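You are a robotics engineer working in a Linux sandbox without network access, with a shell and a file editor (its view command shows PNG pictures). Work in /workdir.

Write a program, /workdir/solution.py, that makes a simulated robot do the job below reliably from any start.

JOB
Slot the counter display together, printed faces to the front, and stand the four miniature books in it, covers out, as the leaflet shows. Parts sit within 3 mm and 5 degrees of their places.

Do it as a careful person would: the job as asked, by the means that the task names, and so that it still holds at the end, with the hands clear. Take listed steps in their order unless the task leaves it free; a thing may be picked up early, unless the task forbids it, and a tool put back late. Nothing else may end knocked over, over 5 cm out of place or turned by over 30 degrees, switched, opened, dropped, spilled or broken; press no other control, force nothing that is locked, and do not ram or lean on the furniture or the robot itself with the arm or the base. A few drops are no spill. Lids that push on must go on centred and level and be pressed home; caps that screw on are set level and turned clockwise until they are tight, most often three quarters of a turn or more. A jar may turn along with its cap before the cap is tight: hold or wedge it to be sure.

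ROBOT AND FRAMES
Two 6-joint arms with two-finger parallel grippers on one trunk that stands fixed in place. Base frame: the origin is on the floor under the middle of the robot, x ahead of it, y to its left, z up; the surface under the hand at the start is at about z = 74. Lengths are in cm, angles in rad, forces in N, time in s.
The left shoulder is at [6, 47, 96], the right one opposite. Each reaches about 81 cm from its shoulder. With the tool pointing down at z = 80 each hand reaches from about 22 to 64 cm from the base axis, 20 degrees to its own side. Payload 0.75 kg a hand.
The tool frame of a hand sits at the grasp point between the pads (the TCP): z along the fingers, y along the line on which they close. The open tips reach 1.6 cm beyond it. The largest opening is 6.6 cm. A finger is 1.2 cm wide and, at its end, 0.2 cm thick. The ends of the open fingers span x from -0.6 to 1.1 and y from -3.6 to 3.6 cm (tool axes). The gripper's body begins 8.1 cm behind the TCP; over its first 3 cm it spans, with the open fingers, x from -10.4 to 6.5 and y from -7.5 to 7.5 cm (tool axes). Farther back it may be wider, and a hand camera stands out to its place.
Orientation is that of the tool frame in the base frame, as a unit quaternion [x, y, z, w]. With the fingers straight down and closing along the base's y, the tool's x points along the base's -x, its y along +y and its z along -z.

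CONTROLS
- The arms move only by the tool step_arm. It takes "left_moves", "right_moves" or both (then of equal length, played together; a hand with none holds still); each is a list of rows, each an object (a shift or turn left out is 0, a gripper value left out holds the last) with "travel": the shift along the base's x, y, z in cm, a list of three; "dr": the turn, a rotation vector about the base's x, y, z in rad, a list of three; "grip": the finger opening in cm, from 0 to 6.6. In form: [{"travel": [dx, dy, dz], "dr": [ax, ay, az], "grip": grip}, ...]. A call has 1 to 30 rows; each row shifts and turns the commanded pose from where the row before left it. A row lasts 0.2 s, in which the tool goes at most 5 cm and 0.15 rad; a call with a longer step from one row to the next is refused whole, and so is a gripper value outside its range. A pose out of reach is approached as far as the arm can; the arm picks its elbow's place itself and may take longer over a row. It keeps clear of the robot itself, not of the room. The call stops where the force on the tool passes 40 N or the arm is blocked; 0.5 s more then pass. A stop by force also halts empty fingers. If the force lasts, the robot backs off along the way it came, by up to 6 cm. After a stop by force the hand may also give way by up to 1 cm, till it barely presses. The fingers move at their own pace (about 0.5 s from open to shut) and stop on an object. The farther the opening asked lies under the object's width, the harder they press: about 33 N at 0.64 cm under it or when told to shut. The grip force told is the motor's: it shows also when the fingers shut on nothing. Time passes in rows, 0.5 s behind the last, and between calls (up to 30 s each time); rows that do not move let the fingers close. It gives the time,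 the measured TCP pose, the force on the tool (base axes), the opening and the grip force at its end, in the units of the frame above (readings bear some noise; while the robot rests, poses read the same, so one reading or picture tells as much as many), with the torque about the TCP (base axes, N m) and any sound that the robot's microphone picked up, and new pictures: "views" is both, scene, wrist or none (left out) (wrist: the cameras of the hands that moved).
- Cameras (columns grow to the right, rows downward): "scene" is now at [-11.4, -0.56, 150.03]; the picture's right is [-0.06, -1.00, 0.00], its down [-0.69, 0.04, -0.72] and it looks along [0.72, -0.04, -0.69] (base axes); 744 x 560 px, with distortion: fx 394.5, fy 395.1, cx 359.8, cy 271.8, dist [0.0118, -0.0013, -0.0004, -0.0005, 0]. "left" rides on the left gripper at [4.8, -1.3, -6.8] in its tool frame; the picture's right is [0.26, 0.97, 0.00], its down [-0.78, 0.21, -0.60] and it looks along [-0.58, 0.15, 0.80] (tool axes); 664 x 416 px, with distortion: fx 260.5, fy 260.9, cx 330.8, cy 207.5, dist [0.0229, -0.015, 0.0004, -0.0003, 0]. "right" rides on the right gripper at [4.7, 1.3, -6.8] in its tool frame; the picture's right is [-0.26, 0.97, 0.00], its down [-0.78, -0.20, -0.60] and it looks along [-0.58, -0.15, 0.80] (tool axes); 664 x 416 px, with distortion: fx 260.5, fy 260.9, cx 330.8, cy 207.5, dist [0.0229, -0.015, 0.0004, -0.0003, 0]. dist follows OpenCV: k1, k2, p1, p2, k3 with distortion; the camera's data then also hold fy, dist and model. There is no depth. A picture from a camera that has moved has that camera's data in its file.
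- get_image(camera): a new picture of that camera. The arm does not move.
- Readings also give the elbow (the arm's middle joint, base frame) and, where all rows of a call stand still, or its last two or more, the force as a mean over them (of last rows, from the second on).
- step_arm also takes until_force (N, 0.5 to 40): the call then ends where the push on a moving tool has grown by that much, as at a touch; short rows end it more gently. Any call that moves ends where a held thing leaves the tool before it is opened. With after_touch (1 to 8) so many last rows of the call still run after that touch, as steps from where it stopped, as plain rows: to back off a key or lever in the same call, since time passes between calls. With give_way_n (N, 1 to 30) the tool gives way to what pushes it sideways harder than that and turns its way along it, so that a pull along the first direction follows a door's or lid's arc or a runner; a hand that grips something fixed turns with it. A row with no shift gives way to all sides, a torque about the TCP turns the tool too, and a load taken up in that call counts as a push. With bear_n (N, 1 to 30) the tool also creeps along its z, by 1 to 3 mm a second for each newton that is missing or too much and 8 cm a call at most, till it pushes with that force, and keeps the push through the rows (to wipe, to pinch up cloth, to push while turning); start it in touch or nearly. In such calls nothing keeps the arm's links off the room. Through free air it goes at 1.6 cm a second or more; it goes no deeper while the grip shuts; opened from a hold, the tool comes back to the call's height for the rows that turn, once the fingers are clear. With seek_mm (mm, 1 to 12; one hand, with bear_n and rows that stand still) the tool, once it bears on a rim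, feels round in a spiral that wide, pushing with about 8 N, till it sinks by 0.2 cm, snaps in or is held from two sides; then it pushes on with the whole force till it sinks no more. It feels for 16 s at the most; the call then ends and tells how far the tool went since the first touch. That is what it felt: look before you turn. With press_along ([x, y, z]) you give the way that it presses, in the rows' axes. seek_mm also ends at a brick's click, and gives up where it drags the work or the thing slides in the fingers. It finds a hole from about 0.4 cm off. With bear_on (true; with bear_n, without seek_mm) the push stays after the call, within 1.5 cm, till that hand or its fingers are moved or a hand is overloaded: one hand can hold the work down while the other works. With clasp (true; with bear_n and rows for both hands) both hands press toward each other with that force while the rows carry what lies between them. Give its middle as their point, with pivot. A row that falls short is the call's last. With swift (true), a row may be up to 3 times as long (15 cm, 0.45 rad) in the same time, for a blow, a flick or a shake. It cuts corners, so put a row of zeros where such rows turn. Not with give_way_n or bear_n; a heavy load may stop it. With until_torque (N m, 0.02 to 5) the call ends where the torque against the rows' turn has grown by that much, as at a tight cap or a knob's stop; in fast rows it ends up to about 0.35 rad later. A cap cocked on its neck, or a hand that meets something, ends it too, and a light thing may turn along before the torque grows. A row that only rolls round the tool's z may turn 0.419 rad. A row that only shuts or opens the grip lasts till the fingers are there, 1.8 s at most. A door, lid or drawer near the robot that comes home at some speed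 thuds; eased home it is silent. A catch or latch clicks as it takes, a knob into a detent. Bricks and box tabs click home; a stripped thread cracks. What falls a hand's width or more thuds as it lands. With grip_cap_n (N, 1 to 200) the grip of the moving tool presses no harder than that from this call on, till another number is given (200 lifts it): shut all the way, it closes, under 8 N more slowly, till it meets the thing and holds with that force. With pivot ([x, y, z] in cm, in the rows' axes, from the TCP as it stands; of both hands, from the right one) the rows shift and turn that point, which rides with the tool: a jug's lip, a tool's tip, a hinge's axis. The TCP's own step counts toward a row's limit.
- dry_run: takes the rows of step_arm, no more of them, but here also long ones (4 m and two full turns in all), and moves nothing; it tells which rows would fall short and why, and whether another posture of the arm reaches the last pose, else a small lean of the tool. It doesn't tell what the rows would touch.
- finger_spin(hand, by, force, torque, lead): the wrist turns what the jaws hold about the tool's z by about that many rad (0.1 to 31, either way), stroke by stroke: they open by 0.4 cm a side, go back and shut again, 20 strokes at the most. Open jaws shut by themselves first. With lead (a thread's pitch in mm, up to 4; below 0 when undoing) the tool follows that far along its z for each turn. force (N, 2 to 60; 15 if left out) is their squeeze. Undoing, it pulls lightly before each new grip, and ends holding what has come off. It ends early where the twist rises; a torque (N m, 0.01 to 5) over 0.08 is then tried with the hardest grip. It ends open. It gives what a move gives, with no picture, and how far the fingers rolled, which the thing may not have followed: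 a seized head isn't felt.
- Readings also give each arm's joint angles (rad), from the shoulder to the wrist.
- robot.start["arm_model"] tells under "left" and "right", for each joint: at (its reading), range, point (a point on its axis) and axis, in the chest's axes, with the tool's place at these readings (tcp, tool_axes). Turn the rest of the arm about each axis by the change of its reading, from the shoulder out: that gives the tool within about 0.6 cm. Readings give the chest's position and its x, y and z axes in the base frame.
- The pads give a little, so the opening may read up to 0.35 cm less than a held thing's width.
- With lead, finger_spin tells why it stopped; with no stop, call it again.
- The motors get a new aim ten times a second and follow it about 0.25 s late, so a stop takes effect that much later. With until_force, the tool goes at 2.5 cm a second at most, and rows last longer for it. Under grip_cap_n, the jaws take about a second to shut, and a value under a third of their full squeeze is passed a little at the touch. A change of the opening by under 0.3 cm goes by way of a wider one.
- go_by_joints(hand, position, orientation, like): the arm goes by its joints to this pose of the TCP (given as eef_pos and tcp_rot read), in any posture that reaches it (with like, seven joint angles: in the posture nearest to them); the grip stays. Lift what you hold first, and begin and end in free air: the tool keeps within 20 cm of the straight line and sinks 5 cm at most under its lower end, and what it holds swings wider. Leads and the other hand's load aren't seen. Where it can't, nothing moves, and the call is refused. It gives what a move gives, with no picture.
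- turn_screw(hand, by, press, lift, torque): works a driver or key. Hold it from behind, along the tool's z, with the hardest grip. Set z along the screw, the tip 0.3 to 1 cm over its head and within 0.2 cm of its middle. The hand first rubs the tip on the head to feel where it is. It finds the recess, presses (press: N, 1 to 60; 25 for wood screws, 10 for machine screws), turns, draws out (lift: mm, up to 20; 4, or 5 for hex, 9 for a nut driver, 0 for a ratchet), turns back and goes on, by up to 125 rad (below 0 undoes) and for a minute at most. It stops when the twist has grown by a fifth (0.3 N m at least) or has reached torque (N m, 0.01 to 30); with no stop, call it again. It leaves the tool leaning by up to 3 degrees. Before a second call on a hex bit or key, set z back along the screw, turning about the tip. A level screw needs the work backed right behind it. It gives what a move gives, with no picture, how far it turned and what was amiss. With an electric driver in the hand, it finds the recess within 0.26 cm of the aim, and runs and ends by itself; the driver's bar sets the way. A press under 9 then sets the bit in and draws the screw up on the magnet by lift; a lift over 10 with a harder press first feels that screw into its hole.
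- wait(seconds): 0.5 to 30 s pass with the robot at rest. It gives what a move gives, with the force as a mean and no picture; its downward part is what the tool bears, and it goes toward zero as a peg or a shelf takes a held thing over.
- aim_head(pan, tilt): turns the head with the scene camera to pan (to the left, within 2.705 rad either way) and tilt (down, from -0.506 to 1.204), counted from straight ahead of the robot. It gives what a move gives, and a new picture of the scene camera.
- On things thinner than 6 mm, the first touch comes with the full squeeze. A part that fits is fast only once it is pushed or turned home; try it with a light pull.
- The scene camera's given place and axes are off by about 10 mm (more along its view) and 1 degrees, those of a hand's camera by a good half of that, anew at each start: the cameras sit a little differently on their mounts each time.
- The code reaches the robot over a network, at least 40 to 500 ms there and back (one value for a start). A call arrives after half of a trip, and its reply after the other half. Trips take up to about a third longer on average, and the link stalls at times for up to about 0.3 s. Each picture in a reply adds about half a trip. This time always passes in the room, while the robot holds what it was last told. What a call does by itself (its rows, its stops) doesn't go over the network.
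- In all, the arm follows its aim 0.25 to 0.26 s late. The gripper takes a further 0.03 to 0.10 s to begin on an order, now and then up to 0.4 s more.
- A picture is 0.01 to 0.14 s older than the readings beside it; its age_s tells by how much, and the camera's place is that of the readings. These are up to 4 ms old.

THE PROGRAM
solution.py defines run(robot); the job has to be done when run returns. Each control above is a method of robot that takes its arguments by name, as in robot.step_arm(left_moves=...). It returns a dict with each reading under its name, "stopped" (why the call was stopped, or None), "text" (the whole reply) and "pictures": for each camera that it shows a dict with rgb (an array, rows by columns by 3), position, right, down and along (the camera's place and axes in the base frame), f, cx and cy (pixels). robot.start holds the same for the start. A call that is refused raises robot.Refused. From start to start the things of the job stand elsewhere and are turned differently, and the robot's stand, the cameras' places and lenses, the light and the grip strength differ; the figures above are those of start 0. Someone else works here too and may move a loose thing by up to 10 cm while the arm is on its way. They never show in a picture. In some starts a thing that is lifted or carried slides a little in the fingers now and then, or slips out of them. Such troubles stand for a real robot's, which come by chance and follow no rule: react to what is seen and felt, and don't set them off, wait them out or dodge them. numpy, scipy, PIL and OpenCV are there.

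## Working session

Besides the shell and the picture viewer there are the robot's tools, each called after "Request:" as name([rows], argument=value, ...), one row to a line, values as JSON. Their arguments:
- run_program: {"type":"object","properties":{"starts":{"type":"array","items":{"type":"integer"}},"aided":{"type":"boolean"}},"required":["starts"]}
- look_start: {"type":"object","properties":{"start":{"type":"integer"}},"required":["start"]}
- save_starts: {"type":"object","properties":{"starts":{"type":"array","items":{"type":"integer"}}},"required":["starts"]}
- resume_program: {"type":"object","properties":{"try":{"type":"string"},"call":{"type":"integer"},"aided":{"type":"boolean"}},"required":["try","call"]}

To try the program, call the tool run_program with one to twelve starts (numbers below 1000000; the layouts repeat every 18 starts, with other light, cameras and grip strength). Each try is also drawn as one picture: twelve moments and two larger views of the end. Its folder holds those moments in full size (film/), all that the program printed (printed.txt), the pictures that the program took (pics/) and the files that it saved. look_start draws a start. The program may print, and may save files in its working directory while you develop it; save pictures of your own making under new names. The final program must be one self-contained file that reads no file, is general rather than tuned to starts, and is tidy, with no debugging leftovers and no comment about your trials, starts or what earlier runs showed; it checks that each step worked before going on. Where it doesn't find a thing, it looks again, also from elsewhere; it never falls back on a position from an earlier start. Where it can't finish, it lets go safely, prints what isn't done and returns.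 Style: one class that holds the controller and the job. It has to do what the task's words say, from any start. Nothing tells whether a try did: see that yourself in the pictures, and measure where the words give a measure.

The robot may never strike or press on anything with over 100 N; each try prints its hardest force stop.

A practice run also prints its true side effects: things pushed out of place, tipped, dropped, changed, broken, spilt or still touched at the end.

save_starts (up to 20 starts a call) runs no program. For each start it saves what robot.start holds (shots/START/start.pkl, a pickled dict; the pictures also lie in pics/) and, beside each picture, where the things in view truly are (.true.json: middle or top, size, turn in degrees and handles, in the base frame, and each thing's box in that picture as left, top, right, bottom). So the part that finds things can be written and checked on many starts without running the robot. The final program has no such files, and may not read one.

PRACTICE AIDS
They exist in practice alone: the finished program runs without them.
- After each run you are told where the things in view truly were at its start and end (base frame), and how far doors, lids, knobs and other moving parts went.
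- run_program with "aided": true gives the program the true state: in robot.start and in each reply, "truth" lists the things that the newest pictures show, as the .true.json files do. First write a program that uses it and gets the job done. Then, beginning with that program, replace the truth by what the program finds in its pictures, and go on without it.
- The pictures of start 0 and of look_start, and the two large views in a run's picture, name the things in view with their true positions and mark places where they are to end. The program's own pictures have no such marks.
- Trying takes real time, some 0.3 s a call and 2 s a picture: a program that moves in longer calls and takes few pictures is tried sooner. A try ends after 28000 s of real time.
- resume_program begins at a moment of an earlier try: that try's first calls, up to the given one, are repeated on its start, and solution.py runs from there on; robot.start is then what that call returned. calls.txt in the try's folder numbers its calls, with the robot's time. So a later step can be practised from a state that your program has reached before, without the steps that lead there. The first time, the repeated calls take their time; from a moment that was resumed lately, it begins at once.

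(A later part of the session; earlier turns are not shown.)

```bash
cd /workdir && cat src/g_core.py
```

```text
# ---------------------------------------------------------------- the robot at work

# The least step that each joint makes reliably from rest (rad), and the way (cm) that gets them all sliding.
LEAST_STEP = np.array([1.3, 7, 7, 7, 7, 6]) / 1000
RUN_UP = 1.5
OPEN = 6.6
PLATFORM = (np.eye(4), np.array([-40, -70, 0]), np.array([16, 70, 79]))


class Assembler:
    """Drives the two arms and does the job.  A step that fails raises RuntimeError."""

    def __init__(self, robot):
        self.robot = robot
        self.shapes = make_shapes()
        self.frames, self.hands, self.lenses = {}, {}, {}
        self.votes = dict.fromkeys(("plinth",) + BOOKS, 0.0)
        self.done, self.gone, self.tries, self.grasps_used, self.setbacks = [], set(), Counter(), Counter(), 0
        start = robot.start
        for name in HANDS:
            angles = np.array(start[name + "_joint angles"])[MOTORS]
            arm = make_arm(start["arm_model"][name], start["chest position"])
            self.hands[name] = Record(
                name=name, eye=name + " eye", hold=name + " hold", side=1 if name == "left" else -1, arm=arm, held=None, errand=None,
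                aim=angles + friction(arm, angles)[0][0], sag=np.zeros(6), repeats=0, offsets=np.zeros(9), rest=np.zeros(6),
                doubt=np.diag(np.append(np.array([0.7, 0.8, 0.9, 1.4, 1.6, 1.8]) * DEG, [0.2] * 3) ** 2))
            read = shift(*start[name + "_eef_pos"])
            read[:3, :3] = Rotation.from_quat(start[name + "_tcp_rot"]).as_matrix()
            self.frames[name] = frame(read)
            self.frames[name + " eye"] = frame(inverse(read) @ camera_pose(start["pictures"][name]), name)
            self.frames[name + " hold"] = frame(np.eye(4), name)
        self.note(start)

    # ------------------------------------------------------------ where the hands are

    def other(self, hand):
        return self.hands["right" if hand.name == "left" else "left"]

    def note(self, reply):
        """Takes over the readings of a reply."""
        for hand in self.hands.values():
            hand.angles = np.array(reply[hand.name + "_joint angles"])[MOTORS]
            hand.gap = reply[hand.name + "_finger_gap"]
            self.frames[hand.name].pose = self.tool_at(hand, hand.angles)[0]
        return reply

    def pose(self, name):
        return placed(self.frames, name)

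    def tool_at(self, hand, angles):
        """Where the tool truly is when the joints read these angles."""
        return displaced(forward(hand.arm, angles + hand.offsets[:6])[0], hand.rest + np.append(hand.offsets[6:], [0] * 3))

    def angles_for(self, hand, poses):
        angles, room = backward(hand.arm, displaced(poses, -hand.rest - np.append(hand.offsets[6:], [0] * 3)))
        return angles - hand.offsets[:6], room

    def learn_offsets(self, hand, sigma):
        """Explains the tool's pose, as a picture gave it, by offsets of the joints and the shoulder."""
        seen, hand.rest = self.frames[hand.name].pose, np.zeros(6)
        slopes = np.c_[jacobian(hand.arm, hand.angles), np.eye(6, 3)]
        noise = np.diag(spread(0.15, 0.15, 0.15, 0.35, 0.35, 0.35) ** 2 + np.repeat(sigma.reshape(2, 3).max(1), 3) ** 2)
        gain = hand.doubt @ slopes.T @ np.linalg.inv(slopes @ hand.doubt @ slopes.T + noise)
        hand.offsets = hand.offsets + gain @ difference(seen, self.tool_at(hand, hand.angles)[0])
        hand.doubt = 1.03 * (hand.doubt - gain @ slopes @ hand.doubt)
        hand.rest = difference(seen, self.tool_at(hand, hand.angles)[0])

    # ------------------------------------------------------------ moving

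    def play(self, hand, path, gap=None, free=True):
        """Takes the joints through these angles, aiming past them by their friction and sag.

        In free air, the sag is learnt anew from where the joints come to rest."""
        path = np.array([hand.angles, *path])
        sags, spans = friction(hand.arm, path)
        slack, run = np.clip((hand.aim - path[0] - sags[0] - hand.sag) / spans[0], -1, 1), np.zeros(6)
        aims = [hand.aim]
        for step, angles, sag, span in zip(np.diff(path, axis=0), path[1:], sags[1:], spans[1:]):
            run = np.where(step * run < 0, 0, run) + step
            slack = np.clip(slack + step / 0.001, -1, 1) * (run != 0)
            aims.append(angles + sag + hand.sag + slack * span)
        self.send(hand, aims, gap)
        if free:
            hand.repeats = hand.repeats + 1 if np.abs(path[-1] - path[0]).max() < 0.1 else 0
            gain = (0.5, 0.8, 0.5, 0.35)[min(hand.repeats, 3)] * (np.abs(run) > LEAST_STEP)
            hand.sag = np.clip(hand.sag + gain * (path[-1] - hand.angles), -3 * spans[-1], 3 * spans[-1])

    def reckon_aim(self, hand, lag):
        """Corrects the record of the arm's aim where, in free air, the joints lag by more than sag can explain."""
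        span = 1.5 * friction(hand.arm, hand.angles)[1][0]
        sag = np.clip(lag, -span, span)
        hand.aim, hand.sag = hand.aim - lag + sag, np.where(sag == lag, hand.sag, sag)

    def send(self, hand, aims, gap=None):
        poses = forward(hand.arm, aims)[0]
        rows = []
        for six in map(difference, poses[1:], poses):
            count = int(max(np.linalg.norm(six[:3]) / 4.8, np.linalg.norm(six[3:]) / 0.145)) + 1
            row = {"travel": (six[:3] / count).tolist(), "dr": (six[3:] / count).tolist()}
            rows += [row if gap is None else dict(row, grip=gap)] * count
        hand.aim = aims[-1]
        for first in range(0, len(rows), 30):
            reply = self.note(self.robot.step_arm(**{hand.name + "_moves": rows[first:first + 30]}))
            if reply["stopped"] or any("out of reach" in key for key in reply):
                hand.aim = self.slack_aim(hand)
            if reply["stopped"]:
                raise RuntimeError(f"the {hand.name} arm was stopped: {reply['stopped']}")

    def set_gap(self, hand, gap):
        self.note(self.robot.step_arm(**{hand.name + "_moves": [{"grip": gap}]}))

    def slack_aim(self, hand):
        """The aim at which the arm stays where it is and presses on nothing."""
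        return hand.angles + friction(hand.arm, hand.angles)[0][0] + hand.sag

    def path_for(self, hand, poses):
        angles, room = self.angles_for(hand, poses)
        if room.min() < -0.1 or np.abs(np.diff([hand.angles, *angles], axis=0)).max() > 1.0:
            raise RuntimeError(f"the {hand.name} hand cannot reach")
        return angles

    def slide(self, hand, pose, pace=1.0, gap=None, free=True):
        """Moves the tool along a straight line, by pace (cm) a row, and ends gently."""
        poses = line(self.pose(hand.name), pose, pace)
        last = poses[-2] if len(poses) > 1 else self.pose(hand.name)
        self.play(hand, self.path_for(hand, [*poses[:-1], displaced(last, 0.7 * difference(pose, last)), pose]), gap, free)

    def stroke(self, hand, start, end, point=(0, 0, TIP), free=True):
        """Draws the tool back to start, and takes it to end at an even pace.

        Only joints that slide all the way stop where they should.  So those with
        little to do are left where they stick, and the others make up for it at
        a point of the tool."""
        plain = self.path_for(hand, [start, *line(start, end, 0.28)])
        slopes = jacobian(hand.arm, plain[-1])
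        slopes[:3] += np.cross(slopes[3:].T, end[:3, :3] @ point).T
        slopes *= np.array([1, 1, 0.7, 4, 4, 7])[:, None]
        idle = np.abs(plain[-1] - plain[0]) < 0.0013 * len(plain)
        stuck, path = np.zeros(6, bool), plain
        for joints in ([1, 2, 3, 4, 5], [0]):
            stuck[joints] = (idle & (np.abs(path[-1] - hand.angles) < LEAST_STEP * (1 if free else 1.6)))[joints]
            path = np.where(stuck, hand.angles, plain)
            live = slopes[:, ~stuck]
            path[:, ~stuck] -= (path - plain) @ slopes.T @ live @ np.linalg.inv(live.T @ live + 60 * np.eye(live.shape[1]))
        back = np.linspace(hand.angles, path[0], 2 + int(np.linalg.norm(difference(start, self.pose(hand.name))[:3]) / 0.8))
        self.play(hand, [*back[1:], *path, *path[-1:].repeat(0 if free else 2, 0)], free=free)

    def wiggle(self, hand, point, radius, sink=0.0):
        """Swings a point of the tool twice round a level circle by the wrist alone, while the arm pushes down."""
        tool = shift(z=-sink) @ forward(hand.arm, hand.aim)[0][0]
        wrist = carry(tool @ inverse(hand.arm.tool), hand.arm.points[4])
        lever = carry(tool, point) - wrist
        phases = np.arange(10) * 2 * np.pi / 5
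        turns = np.cross([0, 0, 1], np.c_[np.cos(phases), np.sin(phases), 0 * phases]) * radius / lever[2]
        poses = [shift(*wrist) @ twist([0, 0, 0, *by]) @ shift(*-wrist) @ tool for by in turns]
        self.send(hand, [hand.aim, *backward(hand.arm, poses + [tool] * 3)[0]])

    def miss(self, hand, pose, points, axes):
        """How far points of the tool are from where they would be at this pose, along these axes."""
        return np.abs((carry(self.pose(hand.name), points) - carry(pose, points)) @ axes[:3, :3]).max(0)

    def settle(self, hand, start, end, slack, points=((0, 0, TIP),), axes=None):
        """Repeats a stroke till it leaves points of the tool within slack of where they belong."""
        for _ in range(4):
            self.stroke(hand, start, end, np.mean(points, 0))
            miss = self.miss(hand, end, points, end if axes is None else axes)
            if np.all(miss <= slack):
                return
        if miss.max() > 0.9:
            raise RuntimeError(f"something is in the {hand.name} hand's way")

    # ------------------------------------------------------------ planning

    def boxes(self, names):
        return [(self.pose(name), low, high) for name in names for low, high in self.frames[name].shape.boxes]

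    def things(self, *but):
        """The names of what stands about, apart from what is held."""
        held = [hand.held for hand in self.hands.values()]
        return [name for name, part in self.frames.items() if part.shape and name not in held + list(but)]

    def arm_boxes(self, hand, angles=None):
        angles = hand.angles if angles is None else angles
        tool, wide = self.tool_at(hand, angles)[0], hand.gap / 2
        fingers = [((-1.7, -wide - 1.5, -2.5), (1.7, wide + 1.5, TIP)), ((-2.7, -wide - 3, -8.1), (3, wide + 3, -2.5))]
        boxes = [(tool, *np.array(box)) for box in [*HAND_BOXES, *fingers]] + limb_boxes(hand.arm, angles)
        if hand.held:
            part = tool @ inverse(self.pose(hand.name)) @ self.pose(hand.held)
            boxes.append((part, self.shapes[hand.held].low, self.shapes[hand.held].high))
        return boxes

    def room_along(self, hand, angles, boxes):
        """How near the hand, its load and its forearm come to the boxes at each row of angles."""
        tools, parts = self.tool_at(hand, angles), [HAND_SKIN, finger_skin(hand.gap)]
        if hand.held:
            parts.append(carry(inverse(self.pose(hand.name)) @ self.pose(hand.held), self.shapes[hand.held].rim))
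        return np.minimum.reduce([clearance(tools, points, boxes) for points in parts] + [forearm_room(hand.arm, angles, boxes)])

    def stops(self, hand, angles):
        """Joint angles around these, mostly higher and nearer to the shoulder, that a route may go by."""
        tool = self.tool_at(hand, angles)[0]
        home = np.append(hand.arm.points[1, :2] - tool[:2, 3], 0)
        home /= np.linalg.norm(home)
        moves = [[0, 0, up] + home * back for up, back in ((4, 0), (9, 0), (15, 0), (5, 4), (10, 5), (15, 7), (20, 12), (8, 12))]
        moves += [-tool[:3, 2] * back for back in (4, 9)]
        poses = [shift(*move) @ tool for move in moves]
        for six in np.random.default_rng(0).standard_normal((50, 6)) * spread(7, 7, 6, 15, 15, 20):
            poses.append(displaced(tool, six + np.append(4 * home + [0, 0, 10], [0, 0, 0])))
        angles, room = self.angles_for(hand, poses)
        return angles[room > 0.5]

    def route(self, hand, goal):
        """A path of joint angles to the goal that keeps clear of everything, or None."""
        boxes = self.boxes(self.things()) + self.arm_boxes(self.other(hand)) + [PLATFORM]
        ends = np.array([hand.angles, goal])
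        tight, spots = self.room_along(hand, ends, boxes), self.tool_at(hand, ends)[:, :3, 3]

        def clear(angles):
            away = np.linalg.norm(self.tool_at(hand, angles)[:, None, :3, 3] - spots, axis=2)
            return self.room_along(hand, angles, boxes) >= np.minimum((tight - 0.25 + 0.2 * away).min(1), 2.4)

        if tight[1] < 0.2:
            return None
        nodes = np.vstack([self.stops(hand, ends[0]), self.stops(hand, goal), [0.3, -0.35, 1.5, 0, 1.5, ends[:, 5].mean()]])
        nodes = np.vstack([ends, nodes[clear(nodes)]])
        lengths = np.linalg.norm((nodes[:, None] - nodes) * [4, 4, 3, 1, 1.5, 1], axis=2) + 0.15
        checked = np.zeros(lengths.shape, bool)
        for _ in range(500):
            onward, way = dijkstra(lengths, indices=1, return_predecessors=True)[1], [0]
            while way[-1] > 1 or len(way) == 1:
                way.append(onward[way[-1]])
            if way[-1] < 0:
                break
            legs = list(zip(way, way[1:]))
            for a, b in sorted(legs, key=min):
                checked[a, b] = checked[a, b] or clear(joint_line(hand.arm, nodes[a], nodes[b], 1.5)).all()
                if not checked[a, b]:
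                    lengths[a, b] = lengths[b, a] = 0
                    break
            else:
                return np.vstack([joint_line(hand.arm, nodes[a], nodes[b], 2.4 if hand.held else 3.6) for a, b in legs])
        return None

    def travel(self, hand, pose, gap=None, make_room=True):
        """Takes the tool to a pose through free air.  The other hand gives way if it has to."""
        angles, room = self.angles_for(hand, pose)
        if room[0] < 0:
            raise RuntimeError(f"the {hand.name} hand cannot reach")
        path = self.route(hand, angles[0])
        if path is None and make_room and not self.other(hand).held:
            self.park(self.other(hand), False)
            path = self.route(hand, angles[0])
        if path is None:
            raise RuntimeError(f"the {hand.name} hand finds no free way")
        meant = path[-1] + hand.sag
        self.play(hand, path, gap)
        self.reckon_aim(hand, meant - hand.angles)

    def park(self, hand, make_room=True):
        """Takes a hand out to the side, from where it looks at the table's middle."""
        pose = shift(32, 38 * hand.side, 101) @ turn(z=-62 * hand.side) @ turn(y=-33) @ DOWN
        if np.abs(difference(pose, self.pose(hand.name))[:3]).max() > 2:
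            self.travel(hand, pose, OPEN, make_room)

    # ------------------------------------------------------------ looking

    def mask(self, view, camera, own=None, tools=None):
        """Marks where the robot hides things in a view."""
        hulls = []
        for hand in self.hands.values():
            tool, angles = (tools or {}).get(hand.name, (self.pose(hand.name), hand.angles))
            hulls += [carry(tool, part) for sign in (1, -1) for part in finger_points(hand.gap, sign)]
            if hand.name != own:
                hulls += [box_corners(box) for box in [(tool, *box) for box in HAND_BOXES] + limb_boxes(hand.arm, angles)]
        view.hidden = cv2.dilate(hull_mask(view, [carry(inverse(camera), hull) for hull in hulls]), np.ones((7, 7)))

    def look(self, *cameras):
        views = []
        for camera in cameras:
            picture = self.robot.get_image(camera=camera)["pictures"][camera]
            view = develop(picture)
            if camera == "scene":
                view.camera, view.aside = camera, 1.5
                self.frames.setdefault(camera, frame(camera_pose(picture)))
            else:
                view.camera, view.aside, view.gap = camera + " eye", 2.0, self.hands[camera].gap
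            self.mask(view, self.pose(view.camera), camera)
            self.lenses[camera] = Record(size=view.size, focal=view.focal, centre=view.centre, dist=view.dist)
            views.append(view)
        return views

    def doubt(self, name):
        """How far a thing may be from where it was last seen.  The sides are free to lean till the back ties them."""
        parent = self.frames[name].parent
        if name in [hand.held for hand in self.hands.values()]:
            return HOLD_DOUBT if name in CARDS else CLAMP_DOUBT
        if name in self.done:
            return NUDGE_DOUBT if name not in CARDS else SEAT_DOUBT if "back" in self.done else LEANING_DOUBT
        if name in CARDS and parent:
            return RACK_DOUBT if parent in HOLDERS else LANDING_DOUBT
        return STAND_DOUBT if name in STANDS else SMALL_DOUBT

    def borne_out(self, name, result):
        """Whether a fit found enough of a thing's edges.  A card may also be vouched for by what it stands in."""
        parent = self.frames[name].parent
        need = (0.36 if name in CARDS or parent else 0.4 if name == "plinth" else 0.5) * 0.9 ** min(self.setbacks, 3)
        group = [other for other in self.group(parent) if other in result.count] if parent in STANDS else [name]
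        together = np.average([result.share[other] for other in group], weights=[result.count[other] + 1 for other in group])
        return result.count[name] >= 10 and result.share[name] >= (0.6 * need if name in CARDS and together > 0.45 else need)

    def refit(self, views, names, others=(), scale=1.0):
        """Fits the hands that took the views, and these things, to the pictures, and tells which things show.

        The others only help to place the cameras.  Where the first of the things
        is not borne out, nothing is changed."""
        free, held = {}, [hand.held for hand in self.hands.values()]
        for view in views:
            if view.camera == "scene":
                free["scene"] = HAND_DOUBT / 2
            else:
                free[self.frames[view.camera].parent] = HAND_DOUBT
        cameras, movers = list(free), {name: self.frames[name].parent if name in held else name for name in [*names, *others]}
        for name in sorted(movers, key=lambda name: len(lineage(self.frames, name))):
            free[movers[name]] = self.doubt(name) * (1 if name in self.done or name in CARDS and name not in held else scale)
        before = {name: self.frames[name].pose for name in free}
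        result = fit(self.frames, views, list(movers), free)
        result.shown = [name for name in movers if self.borne_out(name, result)]
        kept = cameras + [movers[name] for name in names if name in result.shown or name in STANDS] if names[0] in result.shown else []
        votes = {name: [facing_vote(self.frames, view, name) for view in views] for name in result.shown
                 if kept and name in self.votes and self.frames[name].parent is None and not (name == "plinth" and self.done)}
        for name in free:
            if name not in kept:
                self.frames[name].pose = before[name]
            elif name in HANDS:
                self.learn_offsets(self.hands[name], result.sigma[name])
        for name in self.done if kept else ():
            if name in CARDS and result.count.get(name, 0) >= 60:
                (self.gone.add if result.share[name] < 0.16 else self.gone.discard)(name)
        for name, cast_votes in votes.items():
            self.votes[name] += np.dot(cast_votes, np.abs(cast_votes))
            if self.votes[name] < 0:
                self.frames[name].pose = self.frames[name].pose @ turn(z=180)
                self.votes[name] *= -1
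        return result

    def group(self, name):
        """A thing and all that stands in it."""
        return [name] + [other for other, part in self.frames.items() if part.parent == name]

    def ground(self, spots, *but):
        """The height of the table, or of a holder's board, at these spots."""
        heights = np.full(len(spots), TABLE_Z)
        for holder in HOLDERS:
            if holder in self.frames and holder not in but:
                inside = np.abs(carry(inverse(self.pose(holder)), spots))[:, :2] < self.shapes[holder].high[:2]
                heights[inside.all(1)] += BOARD
        return heights

    def find(self, name, views, xs=(24, 68), ys=(-60, 52)):
        """Searches the views for a thing that stands upright, and tells whether it is there."""
        self.frames.setdefault(name, frame(np.eye(4), None, self.shapes[name]))
        for card, (holder, pose) in RACKS.items():
            if holder == name:
                self.frames.setdefault(card, frame(pose, holder, self.shapes[card]))
        group = self.group(name)
        pieces = [(self.shapes[part], inverse(self.pose(name)) @ self.pose(part)) for part in group]
        yaws = np.arange(-130, -49, 5) if name in HOLDERS else np.arange(0, 180 if len(group) == 1 and name not in BOOKS else 360, 12)
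        found = search(self.frames, views, pieces, np.array([turn(z=yaw) for yaw in yaws]), xs, ys,
                       lambda spots: self.ground(spots, name))
        boxes = self.boxes([other for other in self.things(*group) if other in RACKS])
        first, best = {part: self.frames[part].pose for part in group}, (0.55, None)
        for match, pose in found:
            if match < 0.6 * found[0][0] or clearance(shift(z=0.5) @ pose, self.shapes[name].rim, boxes)[0] < 0:
                continue
            self.frames[name].pose = pose
            free = {part: self.doubt(part) * (2.5 if part == name else 1) for part in group}
            free[name][2:5] = 0
            result = fit(self.frames, views, group, free)
            merit = result.share[name] + 0.5 * match
            if result.count[name] >= 8 and merit > best[0]:
                best = merit, {part: self.frames[part].pose for part in group}
            for part in group:
                self.frames[part].pose = first[part]
        for part, pose in (best[1] or {}).items():
            self.frames[part].pose = pose
        if name in self.votes and len(group) == 1:
            self.votes[name] = 0.0
        return best[1] is not None

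    def share_seen(self, hand, angles, points):
        """What share of the points a hand's camera would see at these joint angles."""
        tool, lens = self.tool_at(hand, angles)[0], self.lenses[hand.name]
        camera = tool @ self.frames[hand.eye].pose
        self.mask(lens, camera, hand.name, {hand.name: (tool, angles)})
        seen = carry(inverse(camera), points)
        bodies = [(self.frames[name].shape, inverse(camera) @ self.pose(name)) for name in self.things()]
        pixels = project(lens, seen)
        return np.mean(within(lens, pixels, 12) & (lookup(lens.hidden, pixels[:, None])[:, 0] == 0)
                       & (cast(bodies, camera, seen / seen[:, 2:])[0] > seen[:, 2] - 1))

    def watch(self, hand, points, azimuth, elevation=38, distance=23, busy=()):
        """Takes a hand to where its camera sees these points, as nearly as may be from the given side.

        busy are joint angles that the other arm is going to pass through."""
        other, eye, middle = self.other(hand), self.frames[hand.eye].pose, np.mean(points, 0)
        sight = eye[:3, :3] @ [0, -0.16, 0.987]
        upright = np.eye(4)
        upright[:3, :3] = Rotation.align_vectors([[0, 0, -1], [0, 1, 0]], [sight, [0, 1, 0]], [100, 1])[0].as_matrix()
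        ways = np.array(list(product(range(-100, 101, 20), (-12, 0, 12, 24), range(-160, 161, 40), (0, 4, 9, 15))))
        costs = np.abs(ways) @ [1 / 22, 1 / 12, 1 / 90, 1 / 5]
        poses = np.tile(shift(*middle), (len(ways), 1, 1))
        poses[:, :3, :3] = Rotation.from_euler("ZYZ", ways[:, :3] + [azimuth + 180, elevation - 90, 0], degrees=True).as_matrix()
        poses = poses @ upright
        poses[:, :3, 3] -= np.einsum("nij,nj->ni", poses[:, :3, :3], eye[:3, 3] + np.outer(distance + ways[:, 3], sight))
        angles, room = self.angles_for(hand, poses)
        fixed = self.boxes(self.things()) + [PLATFORM]
        moving = [box for row in [other.angles, *busy] for box in self.arm_boxes(other, row)] if len(busy) else []
        order = np.array([number for number in np.argsort(costs) if room[number] > 1.5], int)
        best, least, tried = None, np.inf, 0
        for chosen in np.array_split(order, len(order) // 30 + 1):
            if not len(chosen) or costs[chosen[0]] > least or tried > 30:
                break
            free = np.minimum(self.room_along(hand, angles[chosen], fixed) + 0.5, self.room_along(hand, angles[chosen], moving))
            for number in chosen[free > 3]:
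                if costs[number] < least:
                    tried += 1
                    cost = costs[number] + 7 * (1 - self.share_seen(hand, angles[number], points))
                    if cost < least:
                        best, least = poses[number], cost
        if best is None:
            raise RuntimeError(f"the {hand.name} hand finds no place to look from")
        if np.abs(difference(best, self.pose(hand.name)) * [1, 1, 1, 20, 20, 20]).max() > 2:
            self.travel(hand, best, OPEN)
```

```bash
cd /workdir && cat src/f_plan.py src/h_stock.py src/i_take.py
```

```text
# ---------------------------------------------------------------- the display

DOWN = turn(y=180)
TIP = 1.73
SIDES = ("left side", "right side")
CROSSES = ("back", "middle", "lip")
CARDS = SIDES + CROSSES + ("header",)
HOLDERS = ("cross holder", "side holder")
STANDS = HOLDERS + ("plinth",)
RANGES = {"cross holder": (-60, 0), "side holder": (-5, 52), "plinth": (-40, 40)}
ORDER = SIDES + ("step",) + CROSSES + ("header",) + BOOKS

# Where the cards wait, in their holder's axes.
RACKS = {
    "left side": ("side holder", shift(3.5, 6, BOARD) @ turn(z=90)),
    "right side": ("side holder", shift(-3.5, 6, BOARD) @ turn(z=90)),
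    "lip": ("cross holder", shift(0, -13, BOARD)),
    "header": ("cross holder", shift(0, 0.5, BOARD)),
    "middle": ("cross holder", shift(0, 6.8, BOARD)),
    "back": ("cross holder", shift(0, 12.2, BOARD)),
}
SHELF = shift(0, -6.5, BOARD)

# Where the leaflet puts each part, in the plinth's axes.
SEATS = {
    "left side": shift(-7.5, 0, 0.6) @ turn(z=90), "right side": shift(7.5, 0, 0.6) @ turn(z=90),
    "step": shift(0, 1.5, 2), "back": shift(0, 3.8, 2), "middle": shift(0, -0.8, 2), "lip": shift(0, -4.58, 2),
    "header": shift(0, 3.8, 17),
    "red": shift(-3.6, 1.5, 8), "green": shift(3.6, 1.5, 8),
    "yellow": shift(-3.6, -2.67, 2), "blue": shift(3.6, -2.67, 2),
}

# The heights over its seat at which each part comes to a narrow place.
GATES = {"left side": (1.4,), "right side": (1.4,), "step": (14.0,),
         "back": (14.0, 8.5, 5.8), "middle": (7.95, 6.0, 4.55, 3.4), "lip": (3.6, 1.8),
         "header": (2.0,), "red": (2.8,), "green": (2.8,), "yellow": (3.6,), "blue": (3.6,)}

# How closely each part is lined up before it goes in, along and across.
SLACKS = {**dict.fromkeys(SIDES, (0.13, 0.08)), "step": (0.1, 0.12), **dict.fromkeys(CROSSES, (0.11, 0.09)),
          "header": (0.15, 0.07), **dict.fromkeys(BOOKS, (0.15, 0.2))}

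# How high over its seat a part may be let go, where the hand has no room lower down.
DROPS = {"middle": 1.5}

# The fingers' opening for taking each part, and for letting it go.
OPENINGS = {**dict.fromkeys(CARDS, (2.2, 1.2)), **dict.fromkeys(SIDES, (2.2, 2.2)),
            **dict.fromkeys(BOOKS, (6.6, 6.35)), "step": (6.2, 5.0)}
APPROACH = 5.0
WORK_YAW = -135

# How far poses may be off before a picture is looked at.
HAND_DOUBT = spread(0.25, 0.25, 0.25, 0.6, 0.6, 0.6)
STAND_DOUBT = spread(0.35, 0.35, 0.01, 0.03, 0.03, 1.3)
SMALL_DOUBT = spread(0.4, 0.4, 0.02, 0.1, 0.1, 4)
RACK_DOUBT = spread(0.3, 0.06, 0.02, 2.5, 0.1, 0.5)
SEAT_DOUBT = spread(0.01, 0.01, 0.01, 0.3, 0.05, 0.05)
NUDGE_DOUBT = spread(0.05, 0.05, 0.01, 0.05, 0.05, 0.7)
LEANING_DOUBT = spread(0.03, 0.02, 0.02, 1.5, 0.1, 0.1)
LANDING_DOUBT = spread(0.12, 0.05, 0.7, 1.5, 1.0, 0.3)
HOLD_DOUBT = spread(0.25, 0.05, 0.25, 1.5, 2.5, 1.5)
CLAMP_DOUBT = spread(0.25, 0.02, 0.25, 0.5, 2.5, 0.5)


def pinch(tip, tilt, flip, lean=0.0, across=0.0):
    """The tool's pose on a part, with the fingertips at tip.

    The fingers close along the part's y, turned by across about z.  tilt takes
    the hand to the side in the fingers' plane, and lean takes it out of that plane."""
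    return shift(*tip) @ turn(z=across) @ turn(x=lean) @ turn(y=tilt) @ DOWN @ turn(z=180 * flip) @ shift(z=-TIP)


def grasps(name, shape, tilts=(25, 30, 35, 45, 55), sink=1.25):
    """The ways to hold a part, each with its cost, the tool's pose for taking it and that for carrying it.

    tilts and sink are those of the fingers on a book.  A card that is taken with
    a lean straightens up between the fingers."""
    top = shape.high[2]
    if name in SIDES:
        ways = [(abs(tilt) / 25, (3.2 - tilt / 80, 0, 11.2), tilt, 0, 0) for tilt in range(-50, 11, 10)]
    elif name in BOOKS:
        ways = [(abs(tilt - tilts[2]) / 20, (0, 0, top - sink), tilt, 0, -90) for tilt in tilts]
    elif name == "step":
        ways = [(tilt / 25 + abs(x) / 3 + 2.3 - depth, (x, 0, top - depth), tilt, 0, 0)
                for tilt in (0, 10, 20, 30) for x in (0, -2, -4) for depth in (2.3, 1.6)]
    else:
        ways = [(tilt / 30 + abs(x) / 3 + lean / 3, (x, 0, top - (2.2 if top > 10 and lean < 6 else 1.4)), tilt, lean, 0)
                for tilt in (0, 10, 20, 30, 45, 60) for x in (0, -3, 3, 6) for lean in ((0, 5, 10, 15) if top > 8 else (0,))]
    return sorted([(cost + flip / 3, pinch(tip, tilt, flip, lean, across), pinch(tip, tilt, flip, 0, across))
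                   for cost, tip, tilt, lean, across in ways for flip in (0, 1)], key=lambda way: way[0])


def finger_skin(gap):
    """Points along the fingers' edges, in the tool's axes."""
    points = []
    for sign in (1, -1):
        blade, root = finger_points(gap, sign)
        share = np.linspace(0, 1, 7)[:, None, None]
        points += [(blade[:4] * (1 - share) + blade[[4, 6, 5, 7]] * share).reshape(-1, 3), root]
    return np.vstack(points)


HAND_SKIN = np.vstack([box_skin(low, high, 2.2) for low, high in HAND_BOXES])


def clearance(poses, points, boxes, floor=TABLE_Z, most=4.0):
    """For each pose, how near points that ride on it come to the boxes or the floor."""
    poses = np.reshape(poses, (-1, 4, 4))
    middle = (points.min(0) + points.max(0)) / 2
    radius = np.linalg.norm(points - middle, axis=1).max()
    least = np.minimum((poses[:, 2, :3] @ points.T).min(1) + poses[:, 2, 3] - floor, most)
    if not boxes:
        return least
    places, lows, highs = map(np.array, zip(*boxes))
    local = (poses[:, :3] @ np.append(middle, 1) - places[:, None, :3, 3]) @ places[:, :3, :3]
    bounds = np.linalg.norm(local - np.clip(local, lows[:, None], highs[:, None]), axis=2) - radius
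    for number in np.argsort(bounds.min(1)):
        near = bounds[number] < least
        if near.any():
            least[near] = np.minimum(least[near], box_distance(poses[near], points, boxes[number]))
    return least


def forearm_room(arm, angles, boxes):
    """For rows of angles, how near the forearm comes to the boxes."""
    return clearance(forward(arm, angles)[1][2], np.linspace(arm.points[2], arm.points[4], 8), boxes, most=7.5) - 3.5


def joint_line(arm, start, end, pace):
    """Joint angles along a straight line in joint space, eased at both ends, its start left out."""
    poses = forward(arm, np.linspace(start, end, 7))[0]
    steps = np.abs([difference(b, a) for a, b in zip(poses, poses[1:])])
    length = 6 * max(np.linalg.norm(steps[:, :3], axis=1).max(), 28 * np.linalg.norm(steps[:, 3:], axis=1).max())
    count = int(max(length, 20 * np.abs(end - start).max()) / pace) + 3
    speeds = np.minimum(np.minimum(np.arange(count), np.arange(count)[::-1]) * 0.4 + 0.3, 1)
    return start + np.outer(np.cumsum(speeds) / speeds.sum(), end - start)

    # ------------------------------------------------------------ taking stock

    def inspect(self, name, *cameras):
        """Looks at a thing and at what it stands in or goes into, and tells whether it is about where it was."""
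        views, root = self.look(*cameras), lineage(self.frames, name)[-1]
        names = list(dict.fromkeys([name] + self.group("plinth" if root in HANDS else root)))
        others = [other for other in self.things(*names) if "scene" in cameras and (
            other in STANDS or np.linalg.norm(difference(self.pose(other), self.pose(name))[:2]) < 18)]
        return any(name in self.refit(views, names, others, scale).shown for scale in (1, 3))

    def calibrate(self):
        """Finds how each hand's camera sits, from the outline of its fingers."""
        for hand in self.hands.values():
            first = develop(self.robot.start["pictures"][hand.name])
            first.camera, first.aside, first.gap = hand.eye, 2.0, self.robot.start[hand.name + "_finger_gap"]
            result = fit(self.frames, [first, *self.look(hand.name)], [hand.name],
                         {hand.eye: spread(0.5, 0.5, 0.5, 0.45, 0.45, 0.45)}, (1, 0.4, 0.15))
            if result.share[hand.name] < 0.4:
                raise RuntimeError(f"the {hand.name} camera does not show its fingers")

    def anchor(self, views, names):
        """Fits all three cameras to the things, and then shifts the whole to where the hands are read."""
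        read = np.array([self.pose(name)[:2, 3] for name in HANDS]) @ [1, 1j]
        fit(self.frames, views[:1], names, {"scene": spread(1, 1, 1.5, 1, 1, 1), **{name: self.doubt(name) for name in names}})
        for name, view in zip(HANDS, views[1:]):
            fit(self.frames, [view], names, {name: spread(1.2, 1.2, 0.6, 2, 2, 2)}, (1, 0.5, 0.2))
        result = fit(self.frames, views, names, {**dict.fromkeys(("scene",) + HANDS, 2 * HAND_DOUBT),
                                                 **{name: self.doubt(name) for name in names}})
        seen = np.array([self.pose(name)[:2, 3] for name in HANDS]) @ [1, 1j]
        angle = np.angle((read[0] - read[1]) / (seen[0] - seen[1]))
        move = read.mean() - seen.mean() * np.exp(1j * angle)
        for part in self.frames.values():
            if part.parent is None:
                part.pose = twist([move.real, move.imag, 0, 0, 0, angle]) @ part.pose
        for name in HANDS:
            self.learn_offsets(self.hands[name], result.sigma[name])

    def seek(self, name, views):
        """Searches for a thing near where it was and then everywhere, if need be from other places."""
        x, y = self.pose(name)[:2, 3] if name in self.frames else (0, 0)
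        for side in (14, 34, None):
            if x > 0 and self.find(name, views, (x - 12, x + 12), (y - 12, y + 12)) or self.find(name, views):
                self.refit(views, self.group(name), self.things(*self.group(name)))
                return views
            if side is None:
                raise RuntimeError(f"the {name} is not to be seen")
            for hand in self.hands.values():
                if not hand.held:
                    self.watch(hand, [(42, side * hand.side, TABLE_Z)], 180 - 50 * hand.side, 55, 36)
            views = self.look("scene", *HANDS)
            self.refit(views, [stand for stand in STANDS if stand != name])

    def survey(self):
        """Finds everything, and how the cameras truly sit.  Each new try looks with the head turned otherwise."""
        self.frames.pop("scene", None)
        self.note(self.robot.aim_head(pan=(0.0, 0.2, -0.2)[self.setbacks % 3], tilt=0.85 + 0.1 * (self.setbacks % 2)))
        for hand in self.hands.values():
            here = self.pose(hand.name)
            self.slide(hand, shift(-2, 3 * hand.side, max(0, 102 - here[2, 3])) @ here, 2, OPEN)
        for hand in self.hands.values():
            self.park(hand)
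        self.calibrate()
        views = self.look("scene", *HANDS)
        for name in STANDS:
            if not self.find(name, views[:1], ys=RANGES[name]):
                raise RuntimeError(f"the {name} is not to be seen")
        self.anchor(views, list(STANDS + CARDS))
        for name in ("step",) + BOOKS:
            if not self.find(name, views):
                views = self.seek(name, views)
        self.refit(views, self.things())

    def take_stock(self):
        """Stands back, and searches anew for whatever is no longer where it was."""
        for hand in self.hands.values():
            if not hand.held:
                self.park(hand)
        views = self.look("scene", *HANDS)
        names = sorted(self.things(), key=lambda name: name not in HOLDERS)
        result = self.refit(views, names)
        for name in names:
            if self.frames[name].parent is None and result.count[name] >= 10 and name not in result.shown:
                views = self.seek(name, views)

    # ------------------------------------------------------------ taking and letting go

    def hand_room(self, hand, poses, gap, boxes):
        """How far the arm is from its limits, and the hand from the boxes, at poses of the tool."""
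        angles, room = self.angles_for(hand, poses)
        return room, np.minimum.reduce([clearance(poses, HAND_SKIN, boxes) - 0.3, clearance(poses, finger_skin(gap), boxes),
                                        forearm_room(hand.arm, angles, boxes) - 0.5])

    def choose(self, hand, name, goal, entry, ways=None):
        """The best grasp for taking a part and setting it down at the goal.  A cost over 100 rules it out.

        After a trouble, grasps that are not yet tried come first.  The step's ends
        are alike, so its own axes may be turned round for this."""
        boxes = self.boxes(self.things(name))
        best, halves = Record(cost=np.inf), (0, 180) if name == "step" and self.frames[name].parent is None else (0,)
        for (cost, *grips), half in product(ways or grasps(name, self.shapes[name]), halves):
            part, key = self.pose(name) @ turn(z=half), (name, grips[0].tobytes())
            cost += 1.5 * self.grasps_used[key] * bool(self.setbacks)
            for tool, rise, gap in zip((part @ grips[0], goal @ grips[1]), (2.5, entry + 1.5), OPENINGS[name]):
                if cost < best.cost:
                    poses = np.array([tool, shift(z=rise) @ tool, tool @ shift(z=-APPROACH)])
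                    room, clear = (values.min() for values in self.hand_room(hand, poses, gap, boxes))
                    cost += max(3 - room, 0) + 4 * max(0.8 - clear, 0) + (100 if room < 0.3 or clear < 0.1 else 0)
            if cost < best.cost:
                best = Record(cost=cost, taking=grips[0], carrying=grips[1], half=half, key=key)
        self.frames[name].pose = self.frames[name].pose @ turn(z=best.half)
        return best

    def expect(self, name, *cameras):
        before = self.pose(name)
        if not self.inspect(name, *cameras) or abs(difference(self.pose(name), before)[5]) > 25 * DEG:
            raise RuntimeError(f"the {name} is not where it was")
        if self.gone:
            raise RuntimeError(f"the {min(self.gone)} is no longer in its place")

    def reach(self, hand, name, grasp, gap, depth, slack):
        """Brings the open fingers to a grasp on a thing, looking on the way.

        depth is how far before the grasp the fingertips pass the thing's outside."""
        def tool(back):
            return self.pose(name) @ grasp @ shift(z=-back)

        self.travel(hand, tool(APPROACH), gap)
        self.expect(name, hand.name, "scene")
        near = min(depth + 0.6, APPROACH - RUN_UP)
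        self.stroke(hand, tool(near + RUN_UP), tool(near))
        self.expect(name, hand.name, "scene")
        if np.any(self.miss(hand, tool(near), [(0, 0, TIP)], tool(0)) > slack):
            self.settle(hand, tool(near + RUN_UP), tool(near), slack)
        self.stroke(hand, tool(near + RUN_UP), tool(0), free=False)

    def holding(self, hand, name):
        """Whether the shut fingers stand as far apart as they do on this part."""
        width = 0.3 if name in CARDS else 5.6 if name in BOOKS else 4.0
        return max(0.4 * width, width - 0.5) < hand.gap < width + 0.3

    def take(self, hand, name, grasp):
        """Grasps a part and lifts it out of its place."""
        if grasp.cost > 100:
            raise RuntimeError(f"there is no way to grasp the {name}")
        shape = self.shapes[name]
        self.grasps_used[grasp.key] += 1
        depth = min((shape.high[2] - carry(grasp.taking, [0, 0, TIP])[2]) / -grasp.taking[2, 2], 3.3)
        self.reach(hand, name, grasp.taking, OPENINGS[name][0], depth, (0.25, 0.15, 0.3))
        self.set_gap(hand, 0.0)
        if not self.holding(hand, name):
            self.let_go(hand, OPENINGS[name][0])
            raise RuntimeError(f"the fingers missed the {name}")
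        rise = shift(*self.pose(name)[:3, 2] * 2.5)
        hand.held = name
        self.frames[hand.hold].pose = shift(z=TIP - 0.3)
        self.frames[name].parent = hand.hold
        self.frames[name].pose = inverse(grasp.carrying @ self.frames[hand.hold].pose)
        self.slide(hand, rise @ self.pose(hand.name), 0.6, free=False)

    def tool_for(self, hand, pose):
        """The pose of the tool that puts the held part at this pose."""
        return pose @ inverse(self.pose(hand.held)) @ self.pose(hand.name)

    def let_go(self, hand, gap, parent=None):
        """Opens the fingers and draws them back."""
        self.send(hand, [hand.aim, self.slack_aim(hand)])
        if hand.held:
            attach(self.frames, hand.held, parent)
        hand.held = hand.errand = None
        self.set_gap(hand, gap)
        self.slide(hand, self.pose(hand.name) @ shift(z=-APPROACH), 1.0, free=False)

    def put(self, hand, goal):
        """Stands the held part at a free place."""
        name, hand.errand = hand.held, goal
        self.travel(hand, self.tool_for(hand, shift(z=3) @ goal))
        self.expect(name, hand.name, "scene")
        for height in (1, -0.15):
            self.stroke(hand, self.tool_for(hand, shift(z=2.5) @ goal), self.tool_for(hand, shift(z=height) @ goal), free=height > 0)
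        self.let_go(hand, OPEN)
        self.stand_upright(name, goal[2, 3])

    def stand_upright(self, name, height):
        """Notes that a part has come to stand level at this height."""
        middle = self.frames[name].pose @ shift(z=self.shapes[name].high[2] / 2)
        self.frames[name].pose = shift(*middle[:2, 3], height) @ turn(z=yaw_of(middle))

    def free_places(self, name, yaws):
        """Places on level ground where a part could stand, the nearest first."""
        shape, here = self.shapes[name], self.pose(name)[:3, 3]
        spots = here + corners(np.arange(-20, 21, 2), np.arange(-20, 21, 2), [0])
        spots = spots[(spots[:, 0] > 30) & (spots[:, 0] < 56)]
        spots[:, 2] = self.ground(spots)
        poses = np.array([shift(*spot) @ turn(z=yaw) for spot in spots[np.argsort(np.hypot(*(spots - here)[:, :2].T))] for yaw in yaws])
        base = corners(*zip(shape.low, shape.high))
        level = np.array([np.ptp(self.ground(carry(pose, base))) == 0 for pose in poses])
        return poses[level & (clearance(shift(z=1.3) @ poses, shape.rim, self.boxes(self.things(name)), 0) > 1.2)]

    def set_aside(self, hand):
        """Stands the held part at the nearest free place where the hand has room."""
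        goals = self.free_places(hand.held, yaw_of(self.pose(hand.held)) + np.array([0, -30, 30, -60, 60]))
        for goal in goals:
            poses = self.tool_for(hand, np.array([goal, shift(z=3) @ goal]))
            if np.min(self.hand_room(hand, np.vstack([poses, poses @ shift(z=-APPROACH)]), OPEN, self.boxes(self.things()))) > 1.5:
                return self.put(hand, goal)
        raise RuntimeError(f"there is no free place for the {hand.held}")

    # ------------------------------------------------------------ the plinth

    def plinth_room(self, poses, *but):
        boxes = self.boxes(self.things(*self.group("plinth"), *but))
        return clearance(poses, self.shapes["plinth"].rim, boxes, 0)

    def work_place(self):
        """Where the plinth is best worked on: near, between the holders, and facing the left arm."""
        spots = corners([36, 37.5, 39], np.arange(-22, 16, 0.5), [TABLE_Z])
        poses = np.array([shift(*spot) @ turn(z=WORK_YAW) for spot in spots])
        merit = 4 * np.minimum(self.plinth_room(poses, "step"), 2.6) - np.abs(spots - [36, -6, TABLE_Z]) @ [0.3, 0.3, 0]
        return poses[np.argmax(merit)]

    def plinth_path(self, goal):
        """The roomiest of a few ways to push the plinth over the table to the goal."""
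        start = self.pose("plinth")
        x, y, yaw = *start[:2, 3], yaw_of(start)
        paths = []
        for stops in ([(*goal[:2, 3], yaw)], [(x, goal[1, 3], yaw), (*goal[:2, 3], yaw)], [], [(x, goal[1, 3], yaw_of(goal))]):
            poses = [start] + [shift(a, b, TABLE_Z) @ turn(z=angle) for a, b, angle in stops] + [goal]
            path = np.vstack([line(a, b, 1.0) for a, b in zip(poses, poses[1:])])
            room = self.plinth_room(path, "step")
            paths.append((np.maximum(2 - room, 0).dot(np.maximum(2 - room, 0)) + 0.02 * len(path), path))
        return min(paths, key=lambda entry: entry[0])[1]

    def shelve_step(self):
        """Takes the step out of the plinth's way, to a free place on the cross panels' holder."""
        hand = self.hands["right"]
        self.take(hand, "step", self.choose(hand, "step", self.pose("cross holder") @ SHELF, 1.5))
        self.put(hand, self.pose("cross holder") @ SHELF)

    def drag(self, path):
        """Pinches an end of the plinth, one fingertip in its slot, and takes it along the path as far as the arm can."""
        start, boxes, gap = self.pose("plinth"), self.boxes(self.things("plinth")), 2.9
        best = (0, None)
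        for hand, end, along, tilt, across in product(self.hands.values(), (1, -1), (0, -4, 4), (0, -20, 20), (90, -90)):
            grasp = pinch((end * (7.6 + gap / 2), along, 1.5), tilt, 0, across=across)
            poses = np.array([start, *path]) @ grasp
            angles, room = self.angles_for(hand, poses)
            able = ((np.minimum(room, self.angles_for(hand, poses @ shift(z=-APPROACH))[1]) > 1.5)
                    & (np.abs(np.diff(angles, axis=0, prepend=angles[:1])).max(1) < 1))
            cost = abs(along) / 2 + abs(tilt) / 4
            if np.append(able, False).argmin() - cost + 10 > best[0]:
                for back in (0, APPROACH):
                    able &= self.hand_room(hand, poses @ shift(z=-back), gap, boxes)[1] > 0.8
                count = np.append(able, False).argmin() - 1
                merit = count - cost + 10 * (count == len(path))
                if count > 0 and merit > best[0]:
                    best = merit, (hand, grasp, count)
        if best[1] is None:
            raise RuntimeError("the plinth cannot be reached")
        hand, grasp, count = best[1]
        self.reach(hand, "plinth", grasp, gap, 0.5, (0.4, 0.09, 0.25))
        if self.miss(hand, self.pose("plinth") @ grasp, [(0, 0, TIP)], start)[2] < 0.3:
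            self.set_gap(hand, 0.0)
        if 1.9 < hand.gap < 2.6 and np.abs(difference(self.pose("plinth"), start)[:3]).max() < 1.5:
            moves = path[:count] @ inverse(self.pose("plinth"))
            self.play(hand, self.path_for(hand, shift(z=0.1) @ moves @ self.pose(hand.name)), free=False)
            self.frames["plinth"].pose = path[count - 1]
        self.let_go(hand, 2.7)
        self.expect("plinth", hand.name, "scene")

    def set_plinth(self):
        """Brings the plinth to where both hands reach all of it."""
        for _ in range(6):
            goal = self.work_place()
            off = difference(goal, self.pose("plinth"))
            if np.hypot(*off[:2]) < 1.5 and abs(off[5]) < 6 * DEG:
                return
            path = self.plinth_path(goal)
            shelved = np.linalg.norm(difference(self.pose("cross holder") @ SHELF, self.pose("step"))[:3]) < 1.5
            if not shelved and clearance(path, self.shapes["plinth"].rim, self.boxes(["step"]), 0).min() < 2.5:
                self.shelve_step()
            else:
                self.drag(path)
        raise RuntimeError("the plinth does not come to its place")
```

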